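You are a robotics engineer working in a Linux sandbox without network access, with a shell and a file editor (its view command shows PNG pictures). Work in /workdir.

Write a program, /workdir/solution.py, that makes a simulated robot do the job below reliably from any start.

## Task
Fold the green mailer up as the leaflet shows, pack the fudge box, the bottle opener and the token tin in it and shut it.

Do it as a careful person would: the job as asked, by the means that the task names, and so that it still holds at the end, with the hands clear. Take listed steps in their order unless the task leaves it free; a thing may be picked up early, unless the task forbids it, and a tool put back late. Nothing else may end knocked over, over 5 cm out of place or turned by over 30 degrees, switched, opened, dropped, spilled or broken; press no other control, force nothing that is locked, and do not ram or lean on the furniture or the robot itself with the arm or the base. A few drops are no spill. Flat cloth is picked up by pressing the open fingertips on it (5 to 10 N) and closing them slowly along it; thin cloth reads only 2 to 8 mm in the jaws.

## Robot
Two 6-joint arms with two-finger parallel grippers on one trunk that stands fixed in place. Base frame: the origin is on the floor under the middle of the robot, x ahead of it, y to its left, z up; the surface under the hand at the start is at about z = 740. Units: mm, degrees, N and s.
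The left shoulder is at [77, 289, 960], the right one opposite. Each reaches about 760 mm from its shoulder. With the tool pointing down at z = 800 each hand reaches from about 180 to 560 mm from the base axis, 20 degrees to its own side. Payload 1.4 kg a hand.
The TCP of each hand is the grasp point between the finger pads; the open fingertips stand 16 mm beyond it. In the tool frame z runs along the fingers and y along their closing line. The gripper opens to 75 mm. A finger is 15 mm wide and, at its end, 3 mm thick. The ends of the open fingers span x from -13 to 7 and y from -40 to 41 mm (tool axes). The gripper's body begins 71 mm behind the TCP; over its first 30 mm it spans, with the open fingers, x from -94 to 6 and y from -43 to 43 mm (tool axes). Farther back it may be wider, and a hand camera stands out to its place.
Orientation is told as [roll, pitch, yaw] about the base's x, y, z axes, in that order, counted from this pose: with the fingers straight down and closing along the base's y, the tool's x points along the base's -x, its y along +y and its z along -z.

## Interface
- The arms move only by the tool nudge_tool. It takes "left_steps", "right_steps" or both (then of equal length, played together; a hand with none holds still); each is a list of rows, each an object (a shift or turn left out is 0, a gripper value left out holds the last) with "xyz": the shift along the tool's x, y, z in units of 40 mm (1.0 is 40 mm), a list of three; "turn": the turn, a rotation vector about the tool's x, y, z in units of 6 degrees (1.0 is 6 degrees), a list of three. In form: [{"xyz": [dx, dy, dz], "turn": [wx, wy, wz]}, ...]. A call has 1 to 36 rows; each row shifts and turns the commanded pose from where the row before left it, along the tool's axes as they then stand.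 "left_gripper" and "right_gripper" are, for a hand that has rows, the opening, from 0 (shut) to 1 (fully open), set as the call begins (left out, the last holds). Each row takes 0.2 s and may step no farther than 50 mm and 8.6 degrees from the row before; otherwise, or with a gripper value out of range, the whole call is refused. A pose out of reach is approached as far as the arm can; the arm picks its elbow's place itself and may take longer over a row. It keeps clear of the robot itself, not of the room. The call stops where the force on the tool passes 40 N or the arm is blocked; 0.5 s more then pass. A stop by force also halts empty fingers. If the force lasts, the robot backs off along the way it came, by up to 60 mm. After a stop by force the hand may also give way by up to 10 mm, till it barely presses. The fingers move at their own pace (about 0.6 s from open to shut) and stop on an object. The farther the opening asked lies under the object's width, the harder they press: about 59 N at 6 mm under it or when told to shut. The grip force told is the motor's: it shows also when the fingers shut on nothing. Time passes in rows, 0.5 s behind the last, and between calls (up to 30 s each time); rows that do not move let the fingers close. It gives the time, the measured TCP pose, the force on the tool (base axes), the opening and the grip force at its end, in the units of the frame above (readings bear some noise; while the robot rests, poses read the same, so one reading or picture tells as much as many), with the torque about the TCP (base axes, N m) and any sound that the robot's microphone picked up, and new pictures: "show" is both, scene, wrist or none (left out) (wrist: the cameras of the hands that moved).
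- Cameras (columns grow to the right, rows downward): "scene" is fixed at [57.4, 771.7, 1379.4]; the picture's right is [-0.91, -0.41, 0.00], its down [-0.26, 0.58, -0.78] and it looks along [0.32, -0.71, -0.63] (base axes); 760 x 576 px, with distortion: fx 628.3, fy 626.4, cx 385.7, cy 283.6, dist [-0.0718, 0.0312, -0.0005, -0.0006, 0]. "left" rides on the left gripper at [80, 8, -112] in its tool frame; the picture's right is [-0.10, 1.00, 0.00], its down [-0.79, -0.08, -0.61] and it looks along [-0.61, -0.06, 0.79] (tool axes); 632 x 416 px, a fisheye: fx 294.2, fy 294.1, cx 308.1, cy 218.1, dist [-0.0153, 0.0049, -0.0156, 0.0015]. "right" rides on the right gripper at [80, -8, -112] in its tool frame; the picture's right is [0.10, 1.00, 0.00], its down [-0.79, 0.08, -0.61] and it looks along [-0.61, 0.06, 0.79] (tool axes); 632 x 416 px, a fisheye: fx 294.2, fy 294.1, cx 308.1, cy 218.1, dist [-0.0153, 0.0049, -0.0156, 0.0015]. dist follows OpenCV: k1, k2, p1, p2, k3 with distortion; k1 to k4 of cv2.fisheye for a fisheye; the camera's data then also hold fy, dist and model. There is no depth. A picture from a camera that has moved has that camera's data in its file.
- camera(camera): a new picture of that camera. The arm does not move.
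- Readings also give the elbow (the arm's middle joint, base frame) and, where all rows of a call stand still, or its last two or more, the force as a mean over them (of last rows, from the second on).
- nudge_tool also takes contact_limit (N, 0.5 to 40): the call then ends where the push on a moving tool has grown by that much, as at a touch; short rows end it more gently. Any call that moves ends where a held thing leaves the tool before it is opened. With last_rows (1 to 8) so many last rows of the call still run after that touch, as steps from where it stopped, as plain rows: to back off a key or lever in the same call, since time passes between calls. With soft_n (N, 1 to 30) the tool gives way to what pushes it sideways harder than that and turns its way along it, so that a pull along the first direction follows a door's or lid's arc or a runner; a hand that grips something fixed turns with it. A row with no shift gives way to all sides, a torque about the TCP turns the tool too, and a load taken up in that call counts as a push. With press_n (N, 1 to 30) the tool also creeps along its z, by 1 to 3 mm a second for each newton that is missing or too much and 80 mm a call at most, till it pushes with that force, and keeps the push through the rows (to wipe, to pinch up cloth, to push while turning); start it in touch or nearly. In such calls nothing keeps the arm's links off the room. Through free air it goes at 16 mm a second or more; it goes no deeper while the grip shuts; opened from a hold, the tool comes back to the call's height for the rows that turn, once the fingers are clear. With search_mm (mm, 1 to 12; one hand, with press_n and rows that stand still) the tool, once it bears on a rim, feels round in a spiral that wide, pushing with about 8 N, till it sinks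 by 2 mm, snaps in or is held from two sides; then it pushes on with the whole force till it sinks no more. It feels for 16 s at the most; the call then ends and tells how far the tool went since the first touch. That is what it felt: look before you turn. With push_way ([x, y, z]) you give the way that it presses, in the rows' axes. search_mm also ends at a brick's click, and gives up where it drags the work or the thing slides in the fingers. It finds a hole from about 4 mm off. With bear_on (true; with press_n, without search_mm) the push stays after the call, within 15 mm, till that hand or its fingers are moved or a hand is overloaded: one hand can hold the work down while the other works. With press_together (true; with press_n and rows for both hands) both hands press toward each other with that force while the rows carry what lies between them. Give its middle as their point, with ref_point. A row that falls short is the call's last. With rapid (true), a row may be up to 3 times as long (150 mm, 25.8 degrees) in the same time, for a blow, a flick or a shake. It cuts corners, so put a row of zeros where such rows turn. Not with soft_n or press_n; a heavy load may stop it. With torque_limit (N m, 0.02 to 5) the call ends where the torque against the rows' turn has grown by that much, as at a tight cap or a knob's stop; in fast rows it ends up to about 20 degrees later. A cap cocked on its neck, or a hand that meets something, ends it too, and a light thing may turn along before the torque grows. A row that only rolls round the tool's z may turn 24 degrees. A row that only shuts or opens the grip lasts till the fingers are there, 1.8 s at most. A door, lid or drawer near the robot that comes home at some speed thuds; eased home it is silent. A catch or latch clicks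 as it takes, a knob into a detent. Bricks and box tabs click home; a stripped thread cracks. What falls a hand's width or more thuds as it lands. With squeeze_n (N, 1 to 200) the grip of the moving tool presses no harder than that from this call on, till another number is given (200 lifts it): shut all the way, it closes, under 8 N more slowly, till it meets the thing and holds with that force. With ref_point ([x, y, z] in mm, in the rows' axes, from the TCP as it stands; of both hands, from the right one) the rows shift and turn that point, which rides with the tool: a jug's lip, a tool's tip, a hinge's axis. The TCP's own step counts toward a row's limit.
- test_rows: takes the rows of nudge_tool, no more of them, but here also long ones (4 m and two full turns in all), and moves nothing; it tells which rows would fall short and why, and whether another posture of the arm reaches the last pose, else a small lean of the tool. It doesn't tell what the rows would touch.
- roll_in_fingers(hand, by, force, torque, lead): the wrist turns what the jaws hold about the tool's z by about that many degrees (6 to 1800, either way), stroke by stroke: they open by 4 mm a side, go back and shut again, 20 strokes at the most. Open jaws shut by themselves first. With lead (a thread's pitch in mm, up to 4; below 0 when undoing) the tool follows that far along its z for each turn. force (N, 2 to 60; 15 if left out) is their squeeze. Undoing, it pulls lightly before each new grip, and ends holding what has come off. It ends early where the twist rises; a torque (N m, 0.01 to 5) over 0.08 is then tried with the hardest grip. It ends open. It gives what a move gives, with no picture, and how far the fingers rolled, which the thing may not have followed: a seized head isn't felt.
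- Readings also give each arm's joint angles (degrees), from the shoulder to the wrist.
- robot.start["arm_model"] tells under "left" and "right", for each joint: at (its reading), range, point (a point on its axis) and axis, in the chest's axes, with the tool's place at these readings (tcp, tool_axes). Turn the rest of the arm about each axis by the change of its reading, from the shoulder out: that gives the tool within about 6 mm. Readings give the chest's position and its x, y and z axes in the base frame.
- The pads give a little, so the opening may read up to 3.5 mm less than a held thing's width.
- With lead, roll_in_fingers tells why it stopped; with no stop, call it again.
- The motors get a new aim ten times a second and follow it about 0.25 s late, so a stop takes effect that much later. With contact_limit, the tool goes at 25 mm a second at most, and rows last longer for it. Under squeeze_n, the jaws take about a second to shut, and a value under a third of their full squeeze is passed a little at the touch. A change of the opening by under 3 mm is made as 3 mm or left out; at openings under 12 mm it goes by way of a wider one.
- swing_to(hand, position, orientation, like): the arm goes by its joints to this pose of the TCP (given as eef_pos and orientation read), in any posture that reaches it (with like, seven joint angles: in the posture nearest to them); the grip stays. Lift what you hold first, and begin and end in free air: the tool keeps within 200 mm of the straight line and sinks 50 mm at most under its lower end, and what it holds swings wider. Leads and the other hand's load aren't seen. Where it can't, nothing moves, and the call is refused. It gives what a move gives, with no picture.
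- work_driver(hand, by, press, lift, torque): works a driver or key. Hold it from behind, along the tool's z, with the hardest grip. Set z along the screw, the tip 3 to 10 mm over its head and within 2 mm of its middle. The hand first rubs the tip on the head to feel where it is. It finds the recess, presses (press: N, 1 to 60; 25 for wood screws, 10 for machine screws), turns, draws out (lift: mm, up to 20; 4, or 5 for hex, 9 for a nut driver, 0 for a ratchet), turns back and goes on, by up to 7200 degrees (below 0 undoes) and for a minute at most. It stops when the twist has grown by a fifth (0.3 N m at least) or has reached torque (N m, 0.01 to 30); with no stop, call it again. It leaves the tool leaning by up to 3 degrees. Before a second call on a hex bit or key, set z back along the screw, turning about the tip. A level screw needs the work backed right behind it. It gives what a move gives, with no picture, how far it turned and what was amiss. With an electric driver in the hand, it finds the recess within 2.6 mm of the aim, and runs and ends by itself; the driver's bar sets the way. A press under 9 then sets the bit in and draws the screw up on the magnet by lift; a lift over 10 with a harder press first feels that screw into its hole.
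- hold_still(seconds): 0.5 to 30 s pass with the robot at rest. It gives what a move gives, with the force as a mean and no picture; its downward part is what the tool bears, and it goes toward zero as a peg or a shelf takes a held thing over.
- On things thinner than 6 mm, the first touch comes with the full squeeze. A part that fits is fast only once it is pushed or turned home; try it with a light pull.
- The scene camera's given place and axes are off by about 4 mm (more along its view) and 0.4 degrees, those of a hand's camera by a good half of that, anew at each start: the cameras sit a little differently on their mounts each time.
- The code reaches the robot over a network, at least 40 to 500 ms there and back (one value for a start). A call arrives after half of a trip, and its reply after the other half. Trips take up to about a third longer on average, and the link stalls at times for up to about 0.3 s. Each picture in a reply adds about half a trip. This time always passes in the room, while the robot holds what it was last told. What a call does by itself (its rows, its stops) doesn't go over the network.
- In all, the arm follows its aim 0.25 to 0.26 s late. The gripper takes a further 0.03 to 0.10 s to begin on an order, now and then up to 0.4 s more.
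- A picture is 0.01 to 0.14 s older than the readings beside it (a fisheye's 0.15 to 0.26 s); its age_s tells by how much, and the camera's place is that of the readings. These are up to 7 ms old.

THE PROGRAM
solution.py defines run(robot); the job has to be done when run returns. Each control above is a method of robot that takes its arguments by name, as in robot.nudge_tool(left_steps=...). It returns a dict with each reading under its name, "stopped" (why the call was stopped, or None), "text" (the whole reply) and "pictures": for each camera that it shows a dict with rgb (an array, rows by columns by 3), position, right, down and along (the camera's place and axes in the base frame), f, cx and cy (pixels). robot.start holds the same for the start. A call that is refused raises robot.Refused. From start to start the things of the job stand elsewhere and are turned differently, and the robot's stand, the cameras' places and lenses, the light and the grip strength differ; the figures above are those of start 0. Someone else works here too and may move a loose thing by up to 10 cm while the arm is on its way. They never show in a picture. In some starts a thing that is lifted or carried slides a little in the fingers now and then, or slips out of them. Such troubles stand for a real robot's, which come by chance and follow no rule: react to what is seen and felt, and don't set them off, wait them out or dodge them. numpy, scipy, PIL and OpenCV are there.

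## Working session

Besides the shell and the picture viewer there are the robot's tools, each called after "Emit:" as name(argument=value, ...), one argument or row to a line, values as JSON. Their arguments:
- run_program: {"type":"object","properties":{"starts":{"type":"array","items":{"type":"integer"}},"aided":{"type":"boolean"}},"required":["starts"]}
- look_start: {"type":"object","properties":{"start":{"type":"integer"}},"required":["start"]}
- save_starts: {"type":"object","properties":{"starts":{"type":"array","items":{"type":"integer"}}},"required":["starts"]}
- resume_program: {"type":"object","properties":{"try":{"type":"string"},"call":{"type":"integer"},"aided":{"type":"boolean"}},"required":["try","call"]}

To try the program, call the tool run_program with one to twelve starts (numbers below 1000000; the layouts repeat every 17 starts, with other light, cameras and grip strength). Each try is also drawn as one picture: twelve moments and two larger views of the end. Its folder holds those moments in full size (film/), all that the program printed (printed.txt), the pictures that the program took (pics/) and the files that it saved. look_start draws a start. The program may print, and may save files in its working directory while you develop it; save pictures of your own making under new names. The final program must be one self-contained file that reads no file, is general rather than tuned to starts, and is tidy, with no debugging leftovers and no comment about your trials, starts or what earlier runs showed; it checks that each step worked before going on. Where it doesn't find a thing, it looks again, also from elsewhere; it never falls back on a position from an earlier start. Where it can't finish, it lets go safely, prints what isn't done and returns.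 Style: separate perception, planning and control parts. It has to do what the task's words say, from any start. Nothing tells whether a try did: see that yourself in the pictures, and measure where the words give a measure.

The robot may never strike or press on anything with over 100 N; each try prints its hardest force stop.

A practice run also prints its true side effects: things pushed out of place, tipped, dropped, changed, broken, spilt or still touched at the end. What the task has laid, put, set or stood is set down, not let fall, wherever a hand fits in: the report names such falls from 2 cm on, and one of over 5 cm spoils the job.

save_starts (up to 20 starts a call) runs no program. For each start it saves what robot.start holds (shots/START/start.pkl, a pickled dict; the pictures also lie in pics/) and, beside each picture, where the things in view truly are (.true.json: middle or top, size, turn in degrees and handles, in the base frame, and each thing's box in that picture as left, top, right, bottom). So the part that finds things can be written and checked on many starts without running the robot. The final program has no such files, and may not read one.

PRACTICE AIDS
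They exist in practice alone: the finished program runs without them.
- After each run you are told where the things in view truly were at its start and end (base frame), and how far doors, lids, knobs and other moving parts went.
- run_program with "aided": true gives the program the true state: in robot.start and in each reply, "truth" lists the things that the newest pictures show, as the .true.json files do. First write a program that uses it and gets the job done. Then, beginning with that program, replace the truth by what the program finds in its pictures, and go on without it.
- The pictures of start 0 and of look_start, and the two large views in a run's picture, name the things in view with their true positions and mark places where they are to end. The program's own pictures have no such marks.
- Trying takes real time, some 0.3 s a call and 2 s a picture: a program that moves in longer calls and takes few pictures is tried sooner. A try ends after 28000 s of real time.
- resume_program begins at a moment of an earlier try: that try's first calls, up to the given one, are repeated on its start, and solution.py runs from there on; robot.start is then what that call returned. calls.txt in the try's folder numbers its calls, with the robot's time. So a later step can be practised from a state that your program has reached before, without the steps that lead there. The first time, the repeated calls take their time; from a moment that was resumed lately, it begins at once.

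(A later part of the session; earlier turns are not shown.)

```bash
cd /workdir; ls; wc -l src/*; cat mk
```

```text
cam.py
col0.py
col1.py
col2.py
col3.py
col4.py
dry.py
dryall
ed.py
ev.py
fit0.pkl
fit0.py
fit1.py
fit2.py
fit3.py
fit4.py
hull.py
last
layouts.pkl
lg
lg2
lib0.py
mk
mont.py
pics
plan.py
runs
shots
solution.py
src
src_047
src_048
start0
t1.py
t2.py
t3.py
t4.py
tl.py
top.py
x
  102 src/a_geom.py
   74 src/b_kin.py
   89 src/c_cam.py
   84 src/d_mailer.py
   45 src/d_things.py
  244 src/e_see.py
  268 src/f_ctl.py
  124 src/f_plan.py
  114 src/f_scout.py
  681 src/g_job.py
 1825 total
#!/usr/bin/env python3
"""./mk RUN_startS|-START FIRST LAST [free] [nodry]: stages by number; free = no override by the truth"""
import sys,glob,os,pickle,subprocess
os.chdir('/workdir');run,first,last=sys.argv[1],int(sys.argv[2]),int(sys.argv[3]);frm=None
if run[0]=='-': start=int(run[1:] or 16)
else:
    r,_,s=run.partition(':');d=glob.glob(f'/workdir/runs/{int(r):03d}_start{s}*')[0];start=int(d.split('start')[1])
    frm=(glob.glob(f'{d}/{first:02d}_*.pkl') or [d+'/99_end.pkl'])[0]
    t=pickle.load(open(frm,'rb'))['t'];C=[l.split() for l in open(d+'/calls.txt') if l.split() and l.split()[0].isdigit()]
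    c=min(C,key=lambda c:abs(float(c[1])-t));print('resume',os.path.basename(d),'call',c[0],'t',t,c[1],os.path.basename(frm))
src=''.join(open(f).read() for f in sorted(glob.glob('src/[a-y]_*.py')))
open('/tmp/lib.py','w').write(src+'\ndef log(*a): pass\n')
open('solution.py','w').write(src+open('x/dbg.py').read()+f'FROM={frm!r};FIRST={first!r};LAST={last!r};OVERRIDE={"free" not in sys.argv}\n'+open('x/dev.py').read())
if 'nodry' not in sys.argv: print(subprocess.run(['python3','dry.py',str(start%17)],capture_output=True,text=True,stdin=subprocess.DEVNULL,).stdout[-4500:])
```

```bash
cd /workdir; sed -n 1,520p src/g_job.py
```

```text
# ======================================================================
# Control: the steps of the job
# ======================================================================

TABLE_FRICTION = 0.55
PIN = 18
CLOSING_POSE = flat_pose(430, 0, -90)


def wall_force(angle, lever=52, width=190):
    """The push that holds a crease at this angle."""
    return 2.26 * width * np.radians(0.45 * angle + 5.5) / lever


def on_tuck(lid, tuck, lever, height):
    return on_panel("tuck", {"back": 89, "lid": lid, "tuck": tuck}, [0, 236.7 + lever, height])


class Job(Scout):
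    def arm_at(self, side):
        """The arm on the robot's left (-1) or right (1)."""
        return self.rig.left if side == LEFT else self.rig.right

    def lift(self, *arms, by=60):
        """Straight up; the fingers part first, so that nothing clings to them."""
        self.rig.move({arm: shift(0, 0, by) @ arm.goal for arm in arms}, grips={arm: max(arm.width, 14) for arm in arms}, wait=3)

    def come_down(self, poses, height=70, **options):
        """From above along the fingers, and slowly for the last bit."""
        self.rig.move({arm: [shift(*p[:3, 2] * z / p[2, 2]) @ p for z in (height, 15)] for arm, p in poses.items()},
                      speed=180, rest=2, **options)
        self.rig.move({arm: shift(0, 0, 2) @ p for arm, p in poses.items()}, speed=40)

    def turn_sideways(self, press=9):
        """Press a fingertip of each hand on the blank and slide it on toward its sideways pose."""
        rig, boxes = self.rig, turning_way(self.box, self.table)
        stages = int(np.abs(gap(boxes[1:], boxes[:-1])[:, 5].sum()) / 62) + 1
        boxes = boxes[np.linspace(0, (len(boxes) - 1) / stages, 7).round().astype(int)]
        ways = {}
        for arm, spot in zip(rig.arms, drag_spots(boxes, self.table)):
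            track = np.array([apply(box, spot) for box in boxes])
            ways[arm] = hand(track, -30 * arm.outward, arm.easy_lean(track) + [0, 12 if arm is rig.left else -20])
            log("spot", spot)
        rig.travel({arm: shift(0, 0, 110) @ way[0] for arm, way in ways.items()}, grips=dict.fromkeys(ways, 0), rest=0)
        self.come_down({arm: way[0] for arm, way in ways.items()})
        rig.press(dict.fromkeys(ways, -press * UP))
        trim = {arm: np.zeros(3) for arm in ways}
        pushes = {arm: press * (TABLE_FRICTION * unit(np.diff(way[:, :3, 3], axis=0)) - UP) for arm, way in ways.items()}
        for part in ([0, 1], [2, 3], [4, 5], [5], [5]):
            rig.move({arm: way[1:][part] for arm, way in ways.items()}, speed=70, push={arm: pushes[arm][part] + trim[arm] for arm in ways})
            for arm in ways:
                trim[arm] = np.clip(trim[arm] + 0.15 * gap(arm.goal, arm.pose)[:3] * [1, 1, 0], -5, 5)
                note(f"slid {np.round(trim[arm], 1)}", arm, Bench(np.eye(4)))
        rig.move({arm: shift(0, 0, 6) @ arm.pose for arm in ways}, speed=40)
        self.lift(*ways)
        self.box = boxes[-1]

    def pinch_up(self, arm, bench, edge, out, span, yaw, lean, squeeze=8, tilts=(26, 38)):
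        """Raise a flat flap a little: one pad takes its edge, the other stands on the card behind its crease."""
        rig = self.rig
        edge, out = np.array([*edge, 0.0]), np.array([*out, 0.0])
        axis, heel = np.cross(out, UP), edge - span * out + BOARD * UP

        def stance(width, tilt, back=0):
            return bench.place(turn_about(heel, tilt * axis) @ hand(heel + (width / 2 - back) * out, yaw, bench.slack * lean))

        above = stance(75, -2, (75 - span) * 0.4)
        rig.move({arm: [shift(0, 0, z) @ above for z in (60, 12)]}, grips={arm: 75}, rest=2, squeeze_n=squeeze)
        rig.settle(arm)
        rig.move({arm: above}, speed=30, rest=0)
        rig.press({arm: -5 * UP}, 0.3)
        note("landed", arm, bench)
        rig.grip({arm: span})
        note("gathered", arm, bench)
        heel += ((bench.tip(arm) - heel) @ out - span / 2) * out
        rig.move({arm: stance(span, -2)}, push={arm: -6 * UP}, rest=0)
        rig.press({arm: bench.wrench(-18 * UP, -8 * out)}, 0.6)
        on_heel = bench.wrench(-18 * UP - 3 * out, -span / 2 * out)
        for top in tilts:
            rig.grip({arm: span - 6})
            note("shut", arm, bench)
            rig.move({arm: [stance(span, t) for t in np.linspace(0, top, 4)[1:]]}, push={arm: on_heel}, speed=150)
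            note("tilted", arm, bench)
            if top < tilts[-1]:
                rig.move({arm: [stance(75, top), stance(75, top / 2), stance(75, 0)]}, grips={arm: 75}, speed=100,
                         push={arm: bench.wrench(-18 * UP, -25 * out)})
                note("again", arm, bench)
                rig.move({arm: stance(span, 0)}, push={arm: bench.wrench(-18 * UP, -25 * out)}, rest=0)
        rig.grip({arm: 75}, squeeze_n=200)
        rig.move({arm: shift(*bench.vector(25 * out + 60 * UP)) @ arm.goal}, speed=100)
        note("pinched", arm, bench)

    def sweep(self, worker, poses, forces, holder, stand, speed=60, rest=1):
        """One hand pushes along poses while the other pins the base against that push."""
        forces = np.zeros((len(poses), 3)) + forces
        self.rig.move({worker: poses, holder: [stand] * len(poses)}, speed=speed, rest=rest,
                             push={worker: forces, holder: forces * [-1, -1, 0] - PIN * UP})

    def drive(self, worker, poses, forces, holder, stand, bench, stride=2, gain=0.15):
        """Sweep in short stretches, and push harder or softer by how far the hand lags after each."""
        extra = aside = 0
        for first in range(0, len(poses), stride):
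            part = slice(first, first + stride)
            ways = unit(forces[part])
            self.sweep(worker, poses[part], forces[part] + extra * ways + aside * bench.vector([1, 0, 0]), holder, stand, 70)
            note(f"drive {extra:.1f} {aside:.1f}", worker, bench)
            lag = gap(worker.goal, worker.pose)[:3]
            extra = np.clip(extra + gain * lag @ ways[-1], -2, 9)
            aside = np.clip(aside + 0.1 * lag @ bench.vector([1, 0, 0]), -3, 3)

    def push_wall(self, name, angles, bench, worker, grip, holder, stand, along=0, rest=3):
        """Push a long wall through these angles, near its top."""
        def tip(angle):
            return on_panel(name, {name: angle}, [along, np.sign(PANELS[name][1][1]) * 111, -3.2])

        forces = [wall_force(a) * unit(tip(a + 1) - tip(a - 1)) if a > before else np.zeros(3)
                  for a, before in zip(angles, [2 * angles[0] - angles[1], *angles])]
        self.sweep(worker, bench.hand([tip(a) for a in angles], *grip), bench.vector(forces), holder, stand, 70, rest)
        note("pushed", worker, bench)

    def flatten(self, name, bench, worker, grips, holder, stand, along=0):
        """Press a long wall that leans far in almost flat, so that it springs back to upright."""
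        def tip(angle):
            return on_panel(name, {name: angle}, [along, np.sign(PANELS[name][1][1]) * 112, -2])

        angles = np.array([148, 154, 160, 160, 160, 160])
        forces = [(wall_force(a) + 0.3 * (a - 138)) * unit(tip(a + 1) - tip(a - 1)) for a in angles]
        self.drive(worker, bench.hand([tip(a) for a in angles], *grips), bench.vector(forces), holder, stand, bench, 1, 0.4)

    def dwell(self, seconds=5):
        """A crease that is held for some seconds springs back less."""
        self.rig.take(self.rig.robot.hold_still(seconds=seconds))
        note("held")

    def sideways_bench(self):
        """With +x toward the robot; also the arms by the front wall and by the lid."""
        return Bench(self.box, -1, np.clip((self.box[0, 3] - 345) / 75, 0.1, 1)), self.rig.right, self.rig.left

    def loosen_front(self):
        bench, arm, _ = self.sideways_bench()
        self.pinch_up(arm, bench, (30, -121.8), (0, -1), 67, 180, (22, 0))

    def loosen_tuck(self):
        bench, _, arm = self.sideways_bench()
        self.pinch_up(arm, bench, (0, 294.4), (0, 1), 65, 180, (22, 0))

    def fold_back(self):
        bench, holder, worker = self.sideways_bench()
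        grip, stand = (180, (8, 52)), bench.hand([12, -32, 2], 180, (12, -52))
        self.come_down({worker: bench.hand([0, 307, 3], *grip), holder: stand}, 70, grips={worker: 0, holder: 0})
        self.rig.press({holder: -PIN * UP})
        self.sweep(worker, bench.hand([[0, 307, 5], [0, 282, 5]], *grip), bench.vector([0, -1, 0]), holder, stand, 40, 2)
        note("under", worker, bench)
        tips = [on_panel("tuck", {"back": 42 * t, "lid": 18 * t, "tuck": 15 + 10 * t}, [0, 294.4, -3.2])
                - 14 * unit([0, 0.7, 1]) for t in np.linspace(0.15, 1, 7)]
        self.sweep(worker, bench.hand(tips, *grip), 0, holder, stand, 80)
        note("raised", worker, bench)
        tips = [on_panel("lid", {"back": b, "lid": l}, [0, y, -3.2]) for b, l, y in ((52, 18, 215), (60, 14, 170), (68, 8, 130))]
        self.sweep(worker, bench.hand(tips, *grip), bench.vector([[0, -1, 0.5], [0, -2.5, 0.5], [0, -4, 1]]), holder, stand, 80)
        note("slid", worker, bench)
        self.push_wall("back", np.linspace(75, 140, 6), bench, worker, grip, holder, stand, rest=0)
        self.flatten("back", bench, worker, (180, (8, 40)), holder, stand)
        self.push_wall("back", [140, 120, 100, 85, 70], bench, worker, grip, holder, stand, rest=0)
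        self.rig.move({worker: bench.hand([0, 130, 50], *grip), holder: shift(0, 0, 25) @ holder.goal}, grips={holder: 14}, wait=4, speed=60)
        self.rig.move({holder: shift(*bench.vector([0, -100, 50])) @ holder.goal})

    def fold_front(self):
        bench, worker, stop = self.sideways_bench()
        stand = bench.hand([30, 65, 0], 180, (10, 45))
        # wall angle, lean of the hand, the fingertips' y and z, force along y and z
        way = np.array([[19, 16, -136, 5, 0, 0], [19, 16, -120, 5, 4, 0], [27, 13, -118, 11, 6, 0],
                        [36, 10, -115, 17, 6, 0], [48, 6, -108, 25, 6, 0], [60, 3, -98, 32, 6, -0.5],
                        [75, 0, -83, 39, 6, -1], [90, 0, -67, 44, 6, -1.5], [105, 0, -49, 48, 7, -2],
                        [118, 10, -35, 47, 7.5, -3], [130, 20, -27, 42, 7.5, -5], [141, 28, -20, 35, 7.5, -7]])
        poses = bench.hand(np.column_stack([30 + 0 * way[:, 0], way[:, 2:4]]), 180, np.column_stack([15 + 0 * way[:, 0], -way[:, 1]]))
        forces = bench.vector(np.column_stack([0 * way[:, 0], way[:, 4:]]))
        self.come_down({worker: poses[0], stop: stand}, 45, grips={worker: 0, stop: 0})
        self.rig.press({stop: -PIN * UP})
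        self.drive(worker, poses[1:], forces[1:], stop, stand, bench)
        self.flatten("front", bench, worker, (180, (15, -28)), stop, stand, 30)
        self.push_wall("front", [140, 120, 100, 85, 70], bench, worker, (180, (15, -25)), stop, stand, 30, 0)
        self.rig.move({worker: bench.hand([30, -130, 110], 180, (15, -20)), stop: shift(*bench.vector([0, 90, 70])) @ stop.goal}, wait=2)

    def grip_card(self, *arms, **options):
        self.rig.grip(dict.fromkeys(arms, 0), **options)
        if not all(1 < arm.width < 5 for arm in arms):
            raise Trouble("the fingers missed the card")

    def turn_square(self):
        """Take the mailer by its front wall and turn it on toward its square pose."""
        rig, arm = self.rig, self.rig.right
        way = plan_turn(arm, self.box, square_pose(self.table))
        rig.travel({arm: shift(0, 0, 85) @ way[0]}, grips={arm: 50}, rest=0)
        rig.move({arm: [shift(0, 0, 40) @ way[0], way[0]]}, speed=120, rest=2)
        self.grip_card(arm)
        note("gripped", arm, Bench(self.box))
        in_hand = inv(arm.pose) @ self.box
        rig.move({arm: way}, speed=120, rest=2)
        self.box = laid_flat(arm.pose @ in_hand)
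        rig.grip({arm: 40})
        self.lift(arm, by=80)

    def pin_base(self, side):
        """The other arm pins the base at its far end, while the arm on this side works."""
        holder = self.arm_at(-side)
        stand = Bench(self.box, -side).hand([48, -22, 2], 90, (13, -16))
        self.rig.move({holder: shift(0, 0, 110) @ stand}, grips={holder: 0}, speed=200, rest=0)
        self.come_down({holder: stand}, 50)
        self.rig.press({holder: -PIN * UP})
        return holder, stand

    def fold_ears(self, side):
        bench, worker = Bench(self.box, side), self.arm_at(side)
        self.rig.move({worker: bench.hand([200, -10, 110], 35, (30, -10))}, grips={worker: 0})
        holder, stand = self.pin_base(side)
        # ear angle, the hand's yaw and lean
        for wall, way, grips in (("back", 1, [[-58, 50, 33, 0], [0, 45, 33, -3], [45, 30, 27, -28], [90, 22, 20, -38], [135, 22, 20, -38]]),
                                 ("front", -1, [[-58, 20, 25, -15], [90, 20, 22, -5], [135, 20, 27, 0]])):
            if self.angles[wall + " ear", side] > 55:
                continue
            ear, grips = (wall + " ear", 1), np.array(grips)

            def tip(angle, lever=33):
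                return on_panel(ear, {wall: 88, ear: angle}, [95 + lever, way * 74, -6])

            def pose(angle, lever=33):
                yaw, *lean = [np.interp(angle, grips[:, 0], column) for column in grips.T[1:]]
                return bench.hand(tip(angle, lever), yaw, lean)

            start = pose(-60, 44)
            self.sweep(worker, [shift(*bench.vector(v)) @ start for v in ([75, -35 * way, 45], [45, 0, 15], [0, 0, 0])], 0, holder, stand, 140, 0)
            angles = [-30, 0, 22, 45, 68, 90, 112, 133]
            forces = bench.vector([wall_force(a + 25, 40, 36) * unit((tip(a + 1) - tip(a - 1)) * [1, 1, 0]) for a in angles])
            self.steer({worker: [pose(a) for a in angles], holder: [stand] * len(angles)},
                       {worker: forces, holder: -forces - PIN * UP}, bench)
            self.dwell(3)
            back = [pose(a) for a in (110, 80, 45)]
            self.sweep(worker, back + [shift(*bench.vector([55, -25 * way, 45])) @ back[-1]], 0, holder, stand, 130, 0)
            note("let go", worker, bench)
        self.lift(holder, by=110)

    def right_back_wall(self, side):
        """Pinch a back ear and draw it down to the floor and a little up again; that stands its wall upright."""
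        rig, arm, bench = self.rig, self.arm_at(side), Bench(self.box, side)
        hold = bench.hand([97, 24, 33], 90, (0, -44))
        rig.travel({arm: shift(*bench.vector([20, -60, 80])) @ hold}, grips={arm: 40}, rest=0)
        self.come_down({arm: hold}, 45)
        self.grip_card(arm, squeeze_n=8)
        note("ear held", arm, bench)
        rig.move({arm: shift(*bench.vector([-2, -6, -7])) @ hold}, push={arm: bench.vector([0, -1, -3])}, speed=30)
        rig.press({arm: bench.vector([0, -1.5, -7])}, 0.6)
        note("ear down", arm, bench)
        rig.move({arm: shift(*bench.vector([0, 2, 2.4])) @ arm.pose}, rest=2)
        rig.settle(arm)
        note("ear up", arm, bench)
        rig.move({arm: [arm.goal @ shift(0, 0, -60), shift(*bench.vector([100, -70, 80])) @ hold]}, grips={arm: 36}, wait=4, squeeze_n=200)
        note("ear free", arm, bench)

    def raise_side(self, side):
        rig, worker, holder = self.rig, self.arm_at(side), self.arm_at(-side)
        outer, top, inner = (("outer", 1), ("top", 1), ("inner", 1))
        bench, far, lean = Bench(self.box, side), Bench(self.box, -side), (48, -8)
        hold = hand([35, -61, 44], 180, (8, -2))
        if self.angles["back"] < 86.5 and self.angles["outer", side] < 15:
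            self.right_back_wall(side)
        rig.move({holder: [far.place(shift(0, 0, z) @ hold) for z in (70, 40, 0)],
                  worker: bench.hand([[255, -15, z] for z in (110, 60, 25)], 90, lean)}, grips={holder: 45, worker: 0}, rest=2)
        self.grip_card(holder)
        in_hand = inv(holder.pose) @ self.box
        rig.move({holder: far.place(turn_about([98, 0, 0], [0, 8, 0]) @ hold)}, push={holder: 1.0 * UP}, speed=60)
        note("tipped", holder, far)
        rig.move({worker: bench.hand([[245, -15, 9], [216, -15, 9]], 90, lean)}, speed=60)
        note("under", worker, bench)
        rig.move({holder: far.place(hold)}, speed=60)
        self.box = laid_flat(holder.pose @ in_hand)
        bench = Bench(self.box, side)
        rig.grip({holder: 30})
        log(self.box[:2, 3], yaw_of(self.box))
        note("down", holder, far)
        self.lift(holder, by=40)
        holder, stand = self.pin_base(side)
        tips = [on_panel(inner, {outer: 45 * t, top: 17 * t, inner: 15 * t}, [228.7, -15, -3.2])
                - 13 * unit([0.6, 0, 1]) for t in np.linspace(0.25, 1, 5)]
        self.sweep(worker, bench.hand(tips + [[125, -15, 75]], 90, lean), bench.vector([-1, 0, 0.5]), holder, stand, 70)
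        note("raised", worker, bench)
        self.roll_side(bench, worker, holder, stand)

    def roll_side(self, bench, worker, holder, stand):
        """The open fingers stand the outer wall up and roll the rest over it; then they squeeze and press till the tabs click."""
        rig, clicks = self.rig, self.rig.clicks

        def straddle(width, tilt, height, out=0):
            toe = np.array([100.5 + out, -20, height])
            return bench.place(turn_about(toe, [0, tilt, 0]) @ hand(toe - [width / 2, 0, 0], 90, (0, -16)))

        rig.grip({worker: 47})
        self.sweep(worker, [straddle(47, 48, 53, 8)], bench.vector([-2, 0, 0]), holder, stand, 80)
        note("upright", worker, bench)
        self.sweep(worker, [straddle(47, 32, 53, 2), straddle(47, 18, 54)], bench.vector([-1, 0, -1.5]), holder, stand, 80, 2)
        note("rolled", worker, bench)
        push = np.array([-1, 0, -2.0])
        for tilt, height in ((12, 52), (5, 44), (0, 33)):
            push[0] += 0.25 * (gap(worker.goal, worker.pose)[:3] @ bench.vector([1, 0, 0]))
            self.sweep(worker, [straddle(47, tilt, height)], bench.vector(push), holder, stand, 60, 2)
            note(f"down {push[0]:.1f}", worker, bench)
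            push += [-0.7, 0, -0.7]
        rig.move({worker: straddle(28, -3, 16)}, push={worker: bench.vector([-2, 0, -4])}, speed=40, grips={worker: 28}, rest=1)
        note("near", worker, bench)
        for attempt in range(3):
            if attempt:
                self.lift(worker, by=22)
                rig.move({worker: [straddle(11, 0, z) for z in (85, 20)]}, grips={worker: 40}, speed=80)
            rig.move({worker: straddle(11, 0, 20)}, push={worker: bench.vector([-1, 0, 0])}, speed=30, grips={worker: 0}, rest=3)
            note("shut", worker, bench)
            rig.move({worker: straddle(11, -5, 18)}, push={worker: -8 * UP}, speed=30, grips={worker: 0}, squeeze_n=16)
            note("tilt", worker, bench)
            rig.move({worker: straddle(11, -3, 9)}, push={worker: -18 * UP}, speed=15)
            note("dragged", worker, bench)
            rig.move({worker: straddle(11, 0, 18)}, grips={worker: 45}, rest=3, squeeze_n=200)
            note("open", worker, bench)
            rig.move({worker: straddle(11, 5, 85)})
            self.come_down({worker: bench.hand([92, -15, 65], 50, (14, -16))}, 22, grips={worker: 0})
            rig.press({worker: -20 * UP})
            note("pressed", worker, bench)
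            if rig.clicks > clicks:
                break
        else:
            print("The tabs of a side wall were not heard to lock.")
        self.lift(worker, holder, by=100)

    def approach(self, arm, item, grip):
        """Hover over the item and look at it; False if it no longer lies where it was."""
        self.rig.travel({arm: shift(0, 0, 60) @ item.pose @ grip}, grips={arm: 75})
        view = self.rig.look(arm)
        score, pose = find_item(view, item, item.pose, 50)
        log("approach", item.name, score, gap(pose, item.pose))
        if score < SURE - 0.1:
            if not self.spot(item, [view]):
                self.search(item)
            return False
        moved, item.pose = gap(pose, item.pose), pose
        note_item(item)
        return np.linalg.norm(moved[:2]) < 25 and abs(moved[5]) < 15

    def take_up(self, arm, item, grip):
        """Close the fingers on the item; False if they hold nothing."""
        rig, pick = self.rig, item.pose @ grip
        rig.move({arm: shift(0, 0, 24) @ pick}, grips={arm: min(75, item.grip_width + 28)}, rest=2)
        rig.settle(arm)
        rig.move({arm: pick}, speed=45, rest=2)
        note("at item", arm, Bench(item.pose))
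        rig.grip({arm: 0}, squeeze_n=30)
        rig.grip({arm: 0})
        note("gripped", arm, Bench(item.pose))
        rig.carrying = abs(arm.width - item.grip_width) < 6
        if rig.carrying:
            return True
        self.set_free(arm, 75)
        return False

    def set_free(self, arm, width):
        self.rig.carrying = False
        self.rig.move({arm: [arm.goal @ shift(0, 0, -z) for z in (30, 75)]}, grips={arm: width}, wait=3, squeeze_n=200)

    def drag_item(self, arm, item, way):
        """Pull an item that lies too awkwardly for a grip, with the fingertips on its top."""
        rig, before = self.rig, item.pose
        if not self.approach(arm, item, inv(before) @ way[0]):
            return
        way = shift(*(item.pose - before)[:3, 3]) @ way
        rig.move({arm: shift(0, 0, 14) @ way[0]}, grips={arm: 0}, rest=2)
        rig.settle(arm)
        rig.move({arm: way[0]}, speed=40)
        rig.press({arm: -6 * UP}, 0.3)
        note("on item", arm, Bench(item.pose))
        rig.move({arm: way[1:]}, push={arm: 6 * (TABLE_FRICTION * unit(way[-1, :3, 3] - way[0, :3, 3]) - UP)}, speed=80)
        item.pose = shift(*(arm.pose - way[0])[:2, 3], 0) @ item.pose
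        self.lift(arm, by=70)

    def move_aside(self, item, zone):
        """Bring an item toward a free spot within easy reach, outside the zone."""
        rig, arm, obstacles = self.rig, self.arm_at(item.side), panel_edges(self.box, self.angles)
        others = np.vstack([i.footprint() for i in self.items if i is not item] + [obstacles[:, :2]])
        spot = free_spot(item, arm, self.table, zone, others)
        targets = flat_pose(*spot, yaw_of(item.pose) + np.array([0, 45, -45, 90, -90]))
        plan = plan_carry(arm, item, item.grips(np.arange(-32, 33, 8)), targets, obstacles)
        log("aside", item.name, spot, plan is not None)
        if plan is None:
            return self.drag_item(arm, item, plan_drag(arm, item, spot, obstacles))
        grip, target = plan
        if self.approach(arm, item, grip) and self.take_up(arm, item, grip):
            rig.move({arm: shift(0, 0, 42) @ arm.goal})
            rig.travel({arm: shift(0, 0, 42) @ target @ grip}, speed=150)
            rig.move({arm: shift(0, 0, 12) @ target @ grip}, rest=0)
            rig.move({arm: shift(0, 0, -1) @ target @ grip}, speed=40, rest=2)
            item.pose = target
            self.set_free(arm, item.grip_width + 20)

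    def in_the_way(self):
        zone = work_zone(self.box, self.table)
        return [item for item in self.items if zone.distance(item.footprint()).min() < 0]

    def clear_space(self):
        """Move one of the items out of the way; the outer ones go first."""
        item = max(self.in_the_way(), key=lambda item: abs(item.pose[1, 3]))
        self.move_aside(item, work_zone(self.box, self.table))

    def put_in(self, arm, item, grip, slot):
        """Carry the item over the wall and set it down on the floor of the box."""
        rig, side = self.rig, item.side
        if not self.take_up(arm, item, grip):
            return
        tilt = turn_about(slot[:3, 3], [item.tilt, 0, 0])
        place = shift(0, 0, abs(np.sin(np.radians(item.tilt))) * item.grip_width / 2) @ tilt @ slot
        above = tilt @ shift(0, 0, 82) @ inv(tilt) @ place
        beside = shift(side * 230 - above[0, 3], -25 - above[1, 3], 0) @ above
        rig.move({arm: shift(0, 0, 42) @ arm.goal}, rest=0)
        rig.travel({arm: self.box @ beside @ grip}, speed=150)
        item.pose = arm.pose @ inv(grip)
        score, pose = find_item(rig.look(arm), item, item.pose, 12)
        log("in hand", score, gap(inv(item.pose) @ pose, np.eye(4)))
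        if score > SURE - 0.15:
            grip = inv(pose) @ arm.pose
        box = self.box
        if self.measure([self.arm_at(-side)], {}) and self.lies_at(box, 6, 3):
            self.box = box
        rig.move({arm: self.box @ above @ grip}, rest=2)
        note("above", arm, Bench(self.box))
        rig.settle(arm)
        rig.move({arm: self.box @ blend(place, above, 0.27) @ grip}, speed=70, rest=2)
        rig.settle(arm)
        note("in", arm, Bench(self.box))
        rig.move({arm: self.box @ shift(0, 0, -1) @ place @ grip}, speed=40, rest=2)
        note("down", arm, Bench(self.box))
        item.pose, rig.carrying = self.box @ slot, False
        rig.move({arm: self.box @ above @ grip}, grips={arm: arm.width + 7}, wait=3, speed=90, squeeze_n=200)
        rig.grip({arm: 75})
        score, pose = find_item(rig.look(arm), item, item.pose, 25)
        log("in box", score, apply(inv(self.box), pose[:3, 3]), yaw_of(inv(self.box) @ pose))
        rig.move({arm: self.box @ shift(0, -15, 30) @ beside @ grip}, speed=200, rest=0)
        if score > SURE - 0.15:
            item.pose = pose
            note_item(item)
        else:
            self.search(item)

    def is_packed(self, item):
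        return (np.abs(apply(inv(self.box), item.pose[:3, 3])[:2]) < [80, 48]).all()

    def pack(self, item):
        """Put the item in; one that is not handy for that is first brought nearer."""
        arm, obstacles = self.arm_at(item.side), panel_edges(self.box, self.angles)
        slots = flat_pose(item.slot[0] * self.items[-1].side, item.slot[1], item.turns, BOARD)
        plan = plan_carry(arm, item, item.grips([0]), self.box @ slots, obstacles, -item.side * self.box[:3, 0])
        if plan is None:
            self.move_aside(item, Zone(obstacles + 70 * unit(obstacles - self.box[:3, 3])))
        elif self.approach(arm, item, plan[0]):
            self.put_in(arm, item, plan[0], inv(self.box) @ plan[1])

    def steer(self, ways, forces, bench, grips=None, gain=0.12):
        """Follow poses one by one, {arm: poses}; the expected forces are trimmed by how far each hand lags."""
        trim = {arm: np.zeros(3) for arm in ways}
        for i in range(max(len(way) for way in ways.values())):
            self.rig.move({arm: way[i] for arm, way in ways.items()}, push={arm: forces[arm][i] + trim[arm] for arm in ways},
                          speed=70, grips=grips)
            for arm in ways:
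                trim[arm] = np.clip(trim[arm] + gain * gap(arm.goal, arm.pose)[:3], -3, 3)
                note(f"steer {np.round(trim[arm] @ bench.frame[:3, :3], 1)}", arm, bench)

    def crease_lid(self):
        """Press the lid down once, so that it will stay half shut when the wings are in."""
        rig, arm, bench = self.rig, self.arm_at(RIGHT), Bench(self.box)

        def pose(lid, along, lean):
            return bench.hand(on_panel("tuck" if along > 115 else "lid", {"back": 89, "lid": lid, "tuck": 15}, [25, 122 + along, -4]), 22, lean)

        stages = [(-10, 160, (50, -3)), (12, 152, (42, 0)), (35, 118, (32, 0)), (55, 100, (22, -5)), (72, 92, (15, -10)), (88, 90, (15, -10))]
        start = shift(*bench.vector([0, 14, 0])) @ pose(*stages[0])
        rig.travel({arm: shift(*bench.vector([110, -10, 25])) @ start}, grips={arm: 0})
        rig.move({arm: [shift(*bench.vector([30, 0, 25])) @ start, start]})
        for stage in stages:
            rig.move({arm: pose(*stage)}, push={arm: -max(0, stage[0] / 25) * UP}, speed=80)
            note("creasing", arm, bench)
        self.dwell()
        rig.move({arm: bench.hand([25, -31, 150], 22, (20, -10))}, speed=60)
        rig.move({arm: bench.hand([140, -40, 190], 60, (25, -25))})

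    def fold_wings(self):
        rig, wing = self.rig, ("wing", 1)
        benches = {self.arm_at(side): Bench(self.box, side) for side in (LEFT, RIGHT)}
        leans = {rig.left: 36, rig.right: 32}

        def hold(arm, lid, angle):
            on_wing = inv(panel_poses({"back": 90})[wing]) @ hand([122, 59, 136], 180, (leans[arm], 0))
            return benches[arm].place(panel_poses({"back": 89, "lid": lid, wing: angle})[wing] @ on_wing)

        def go(stages, down=0, **options):
            rig.move({arm: [hold(arm, *stage) for stage in stages] for arm in benches}, push={arm: -down * UP for arm in benches}, **options)
            for arm, b in benches.items(): note("wing", arm, b)

        rig.travel({arm: hold(arm, 48, 0) @ shift(15, 0, -70) for arm in benches}, grips={arm: 70 for arm in benches})
        go([(48, 0)], speed=80, rest=2)
        self.grip_card(*benches)
        self.box = CLOSING_POSE
        benches = {self.arm_at(side): Bench(self.box, side) for side in (LEFT, RIGHT)}
        go([(40, 0)], 1, speed=60)
        go([(13, 0)], 3, speed=100)
        go([(13, a) for a in np.linspace(0, 50, 4)], 3, speed=120)
        go([(13, a) for a in np.linspace(50, 95, 4)], 3, speed=120, rest=2)
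        go([(25, 95)], 2, speed=100)
        go([(37, 93)], 1, speed=100)
        go([(48, 92)], 1, speed=80, rest=2)
        rig.move({arm: arm.goal @ shift(0, 0, -45) for arm in benches}, grips={arm: 16 for arm in benches}, wait=3, speed=60)
        for arm, b in benches.items(): note("let go", arm, b)
        rig.move({arm: [shift(*b.vector([40, 0, 0])) @ arm.goal, b.hand([185, -50, 150], 90, (20, -45))] for arm, b in benches.items()})

    def push_tuck(self, hold, width, stages):
        """Push through stages of (two numbers for the pose, force back, force down); the other hand backs the box."""
```

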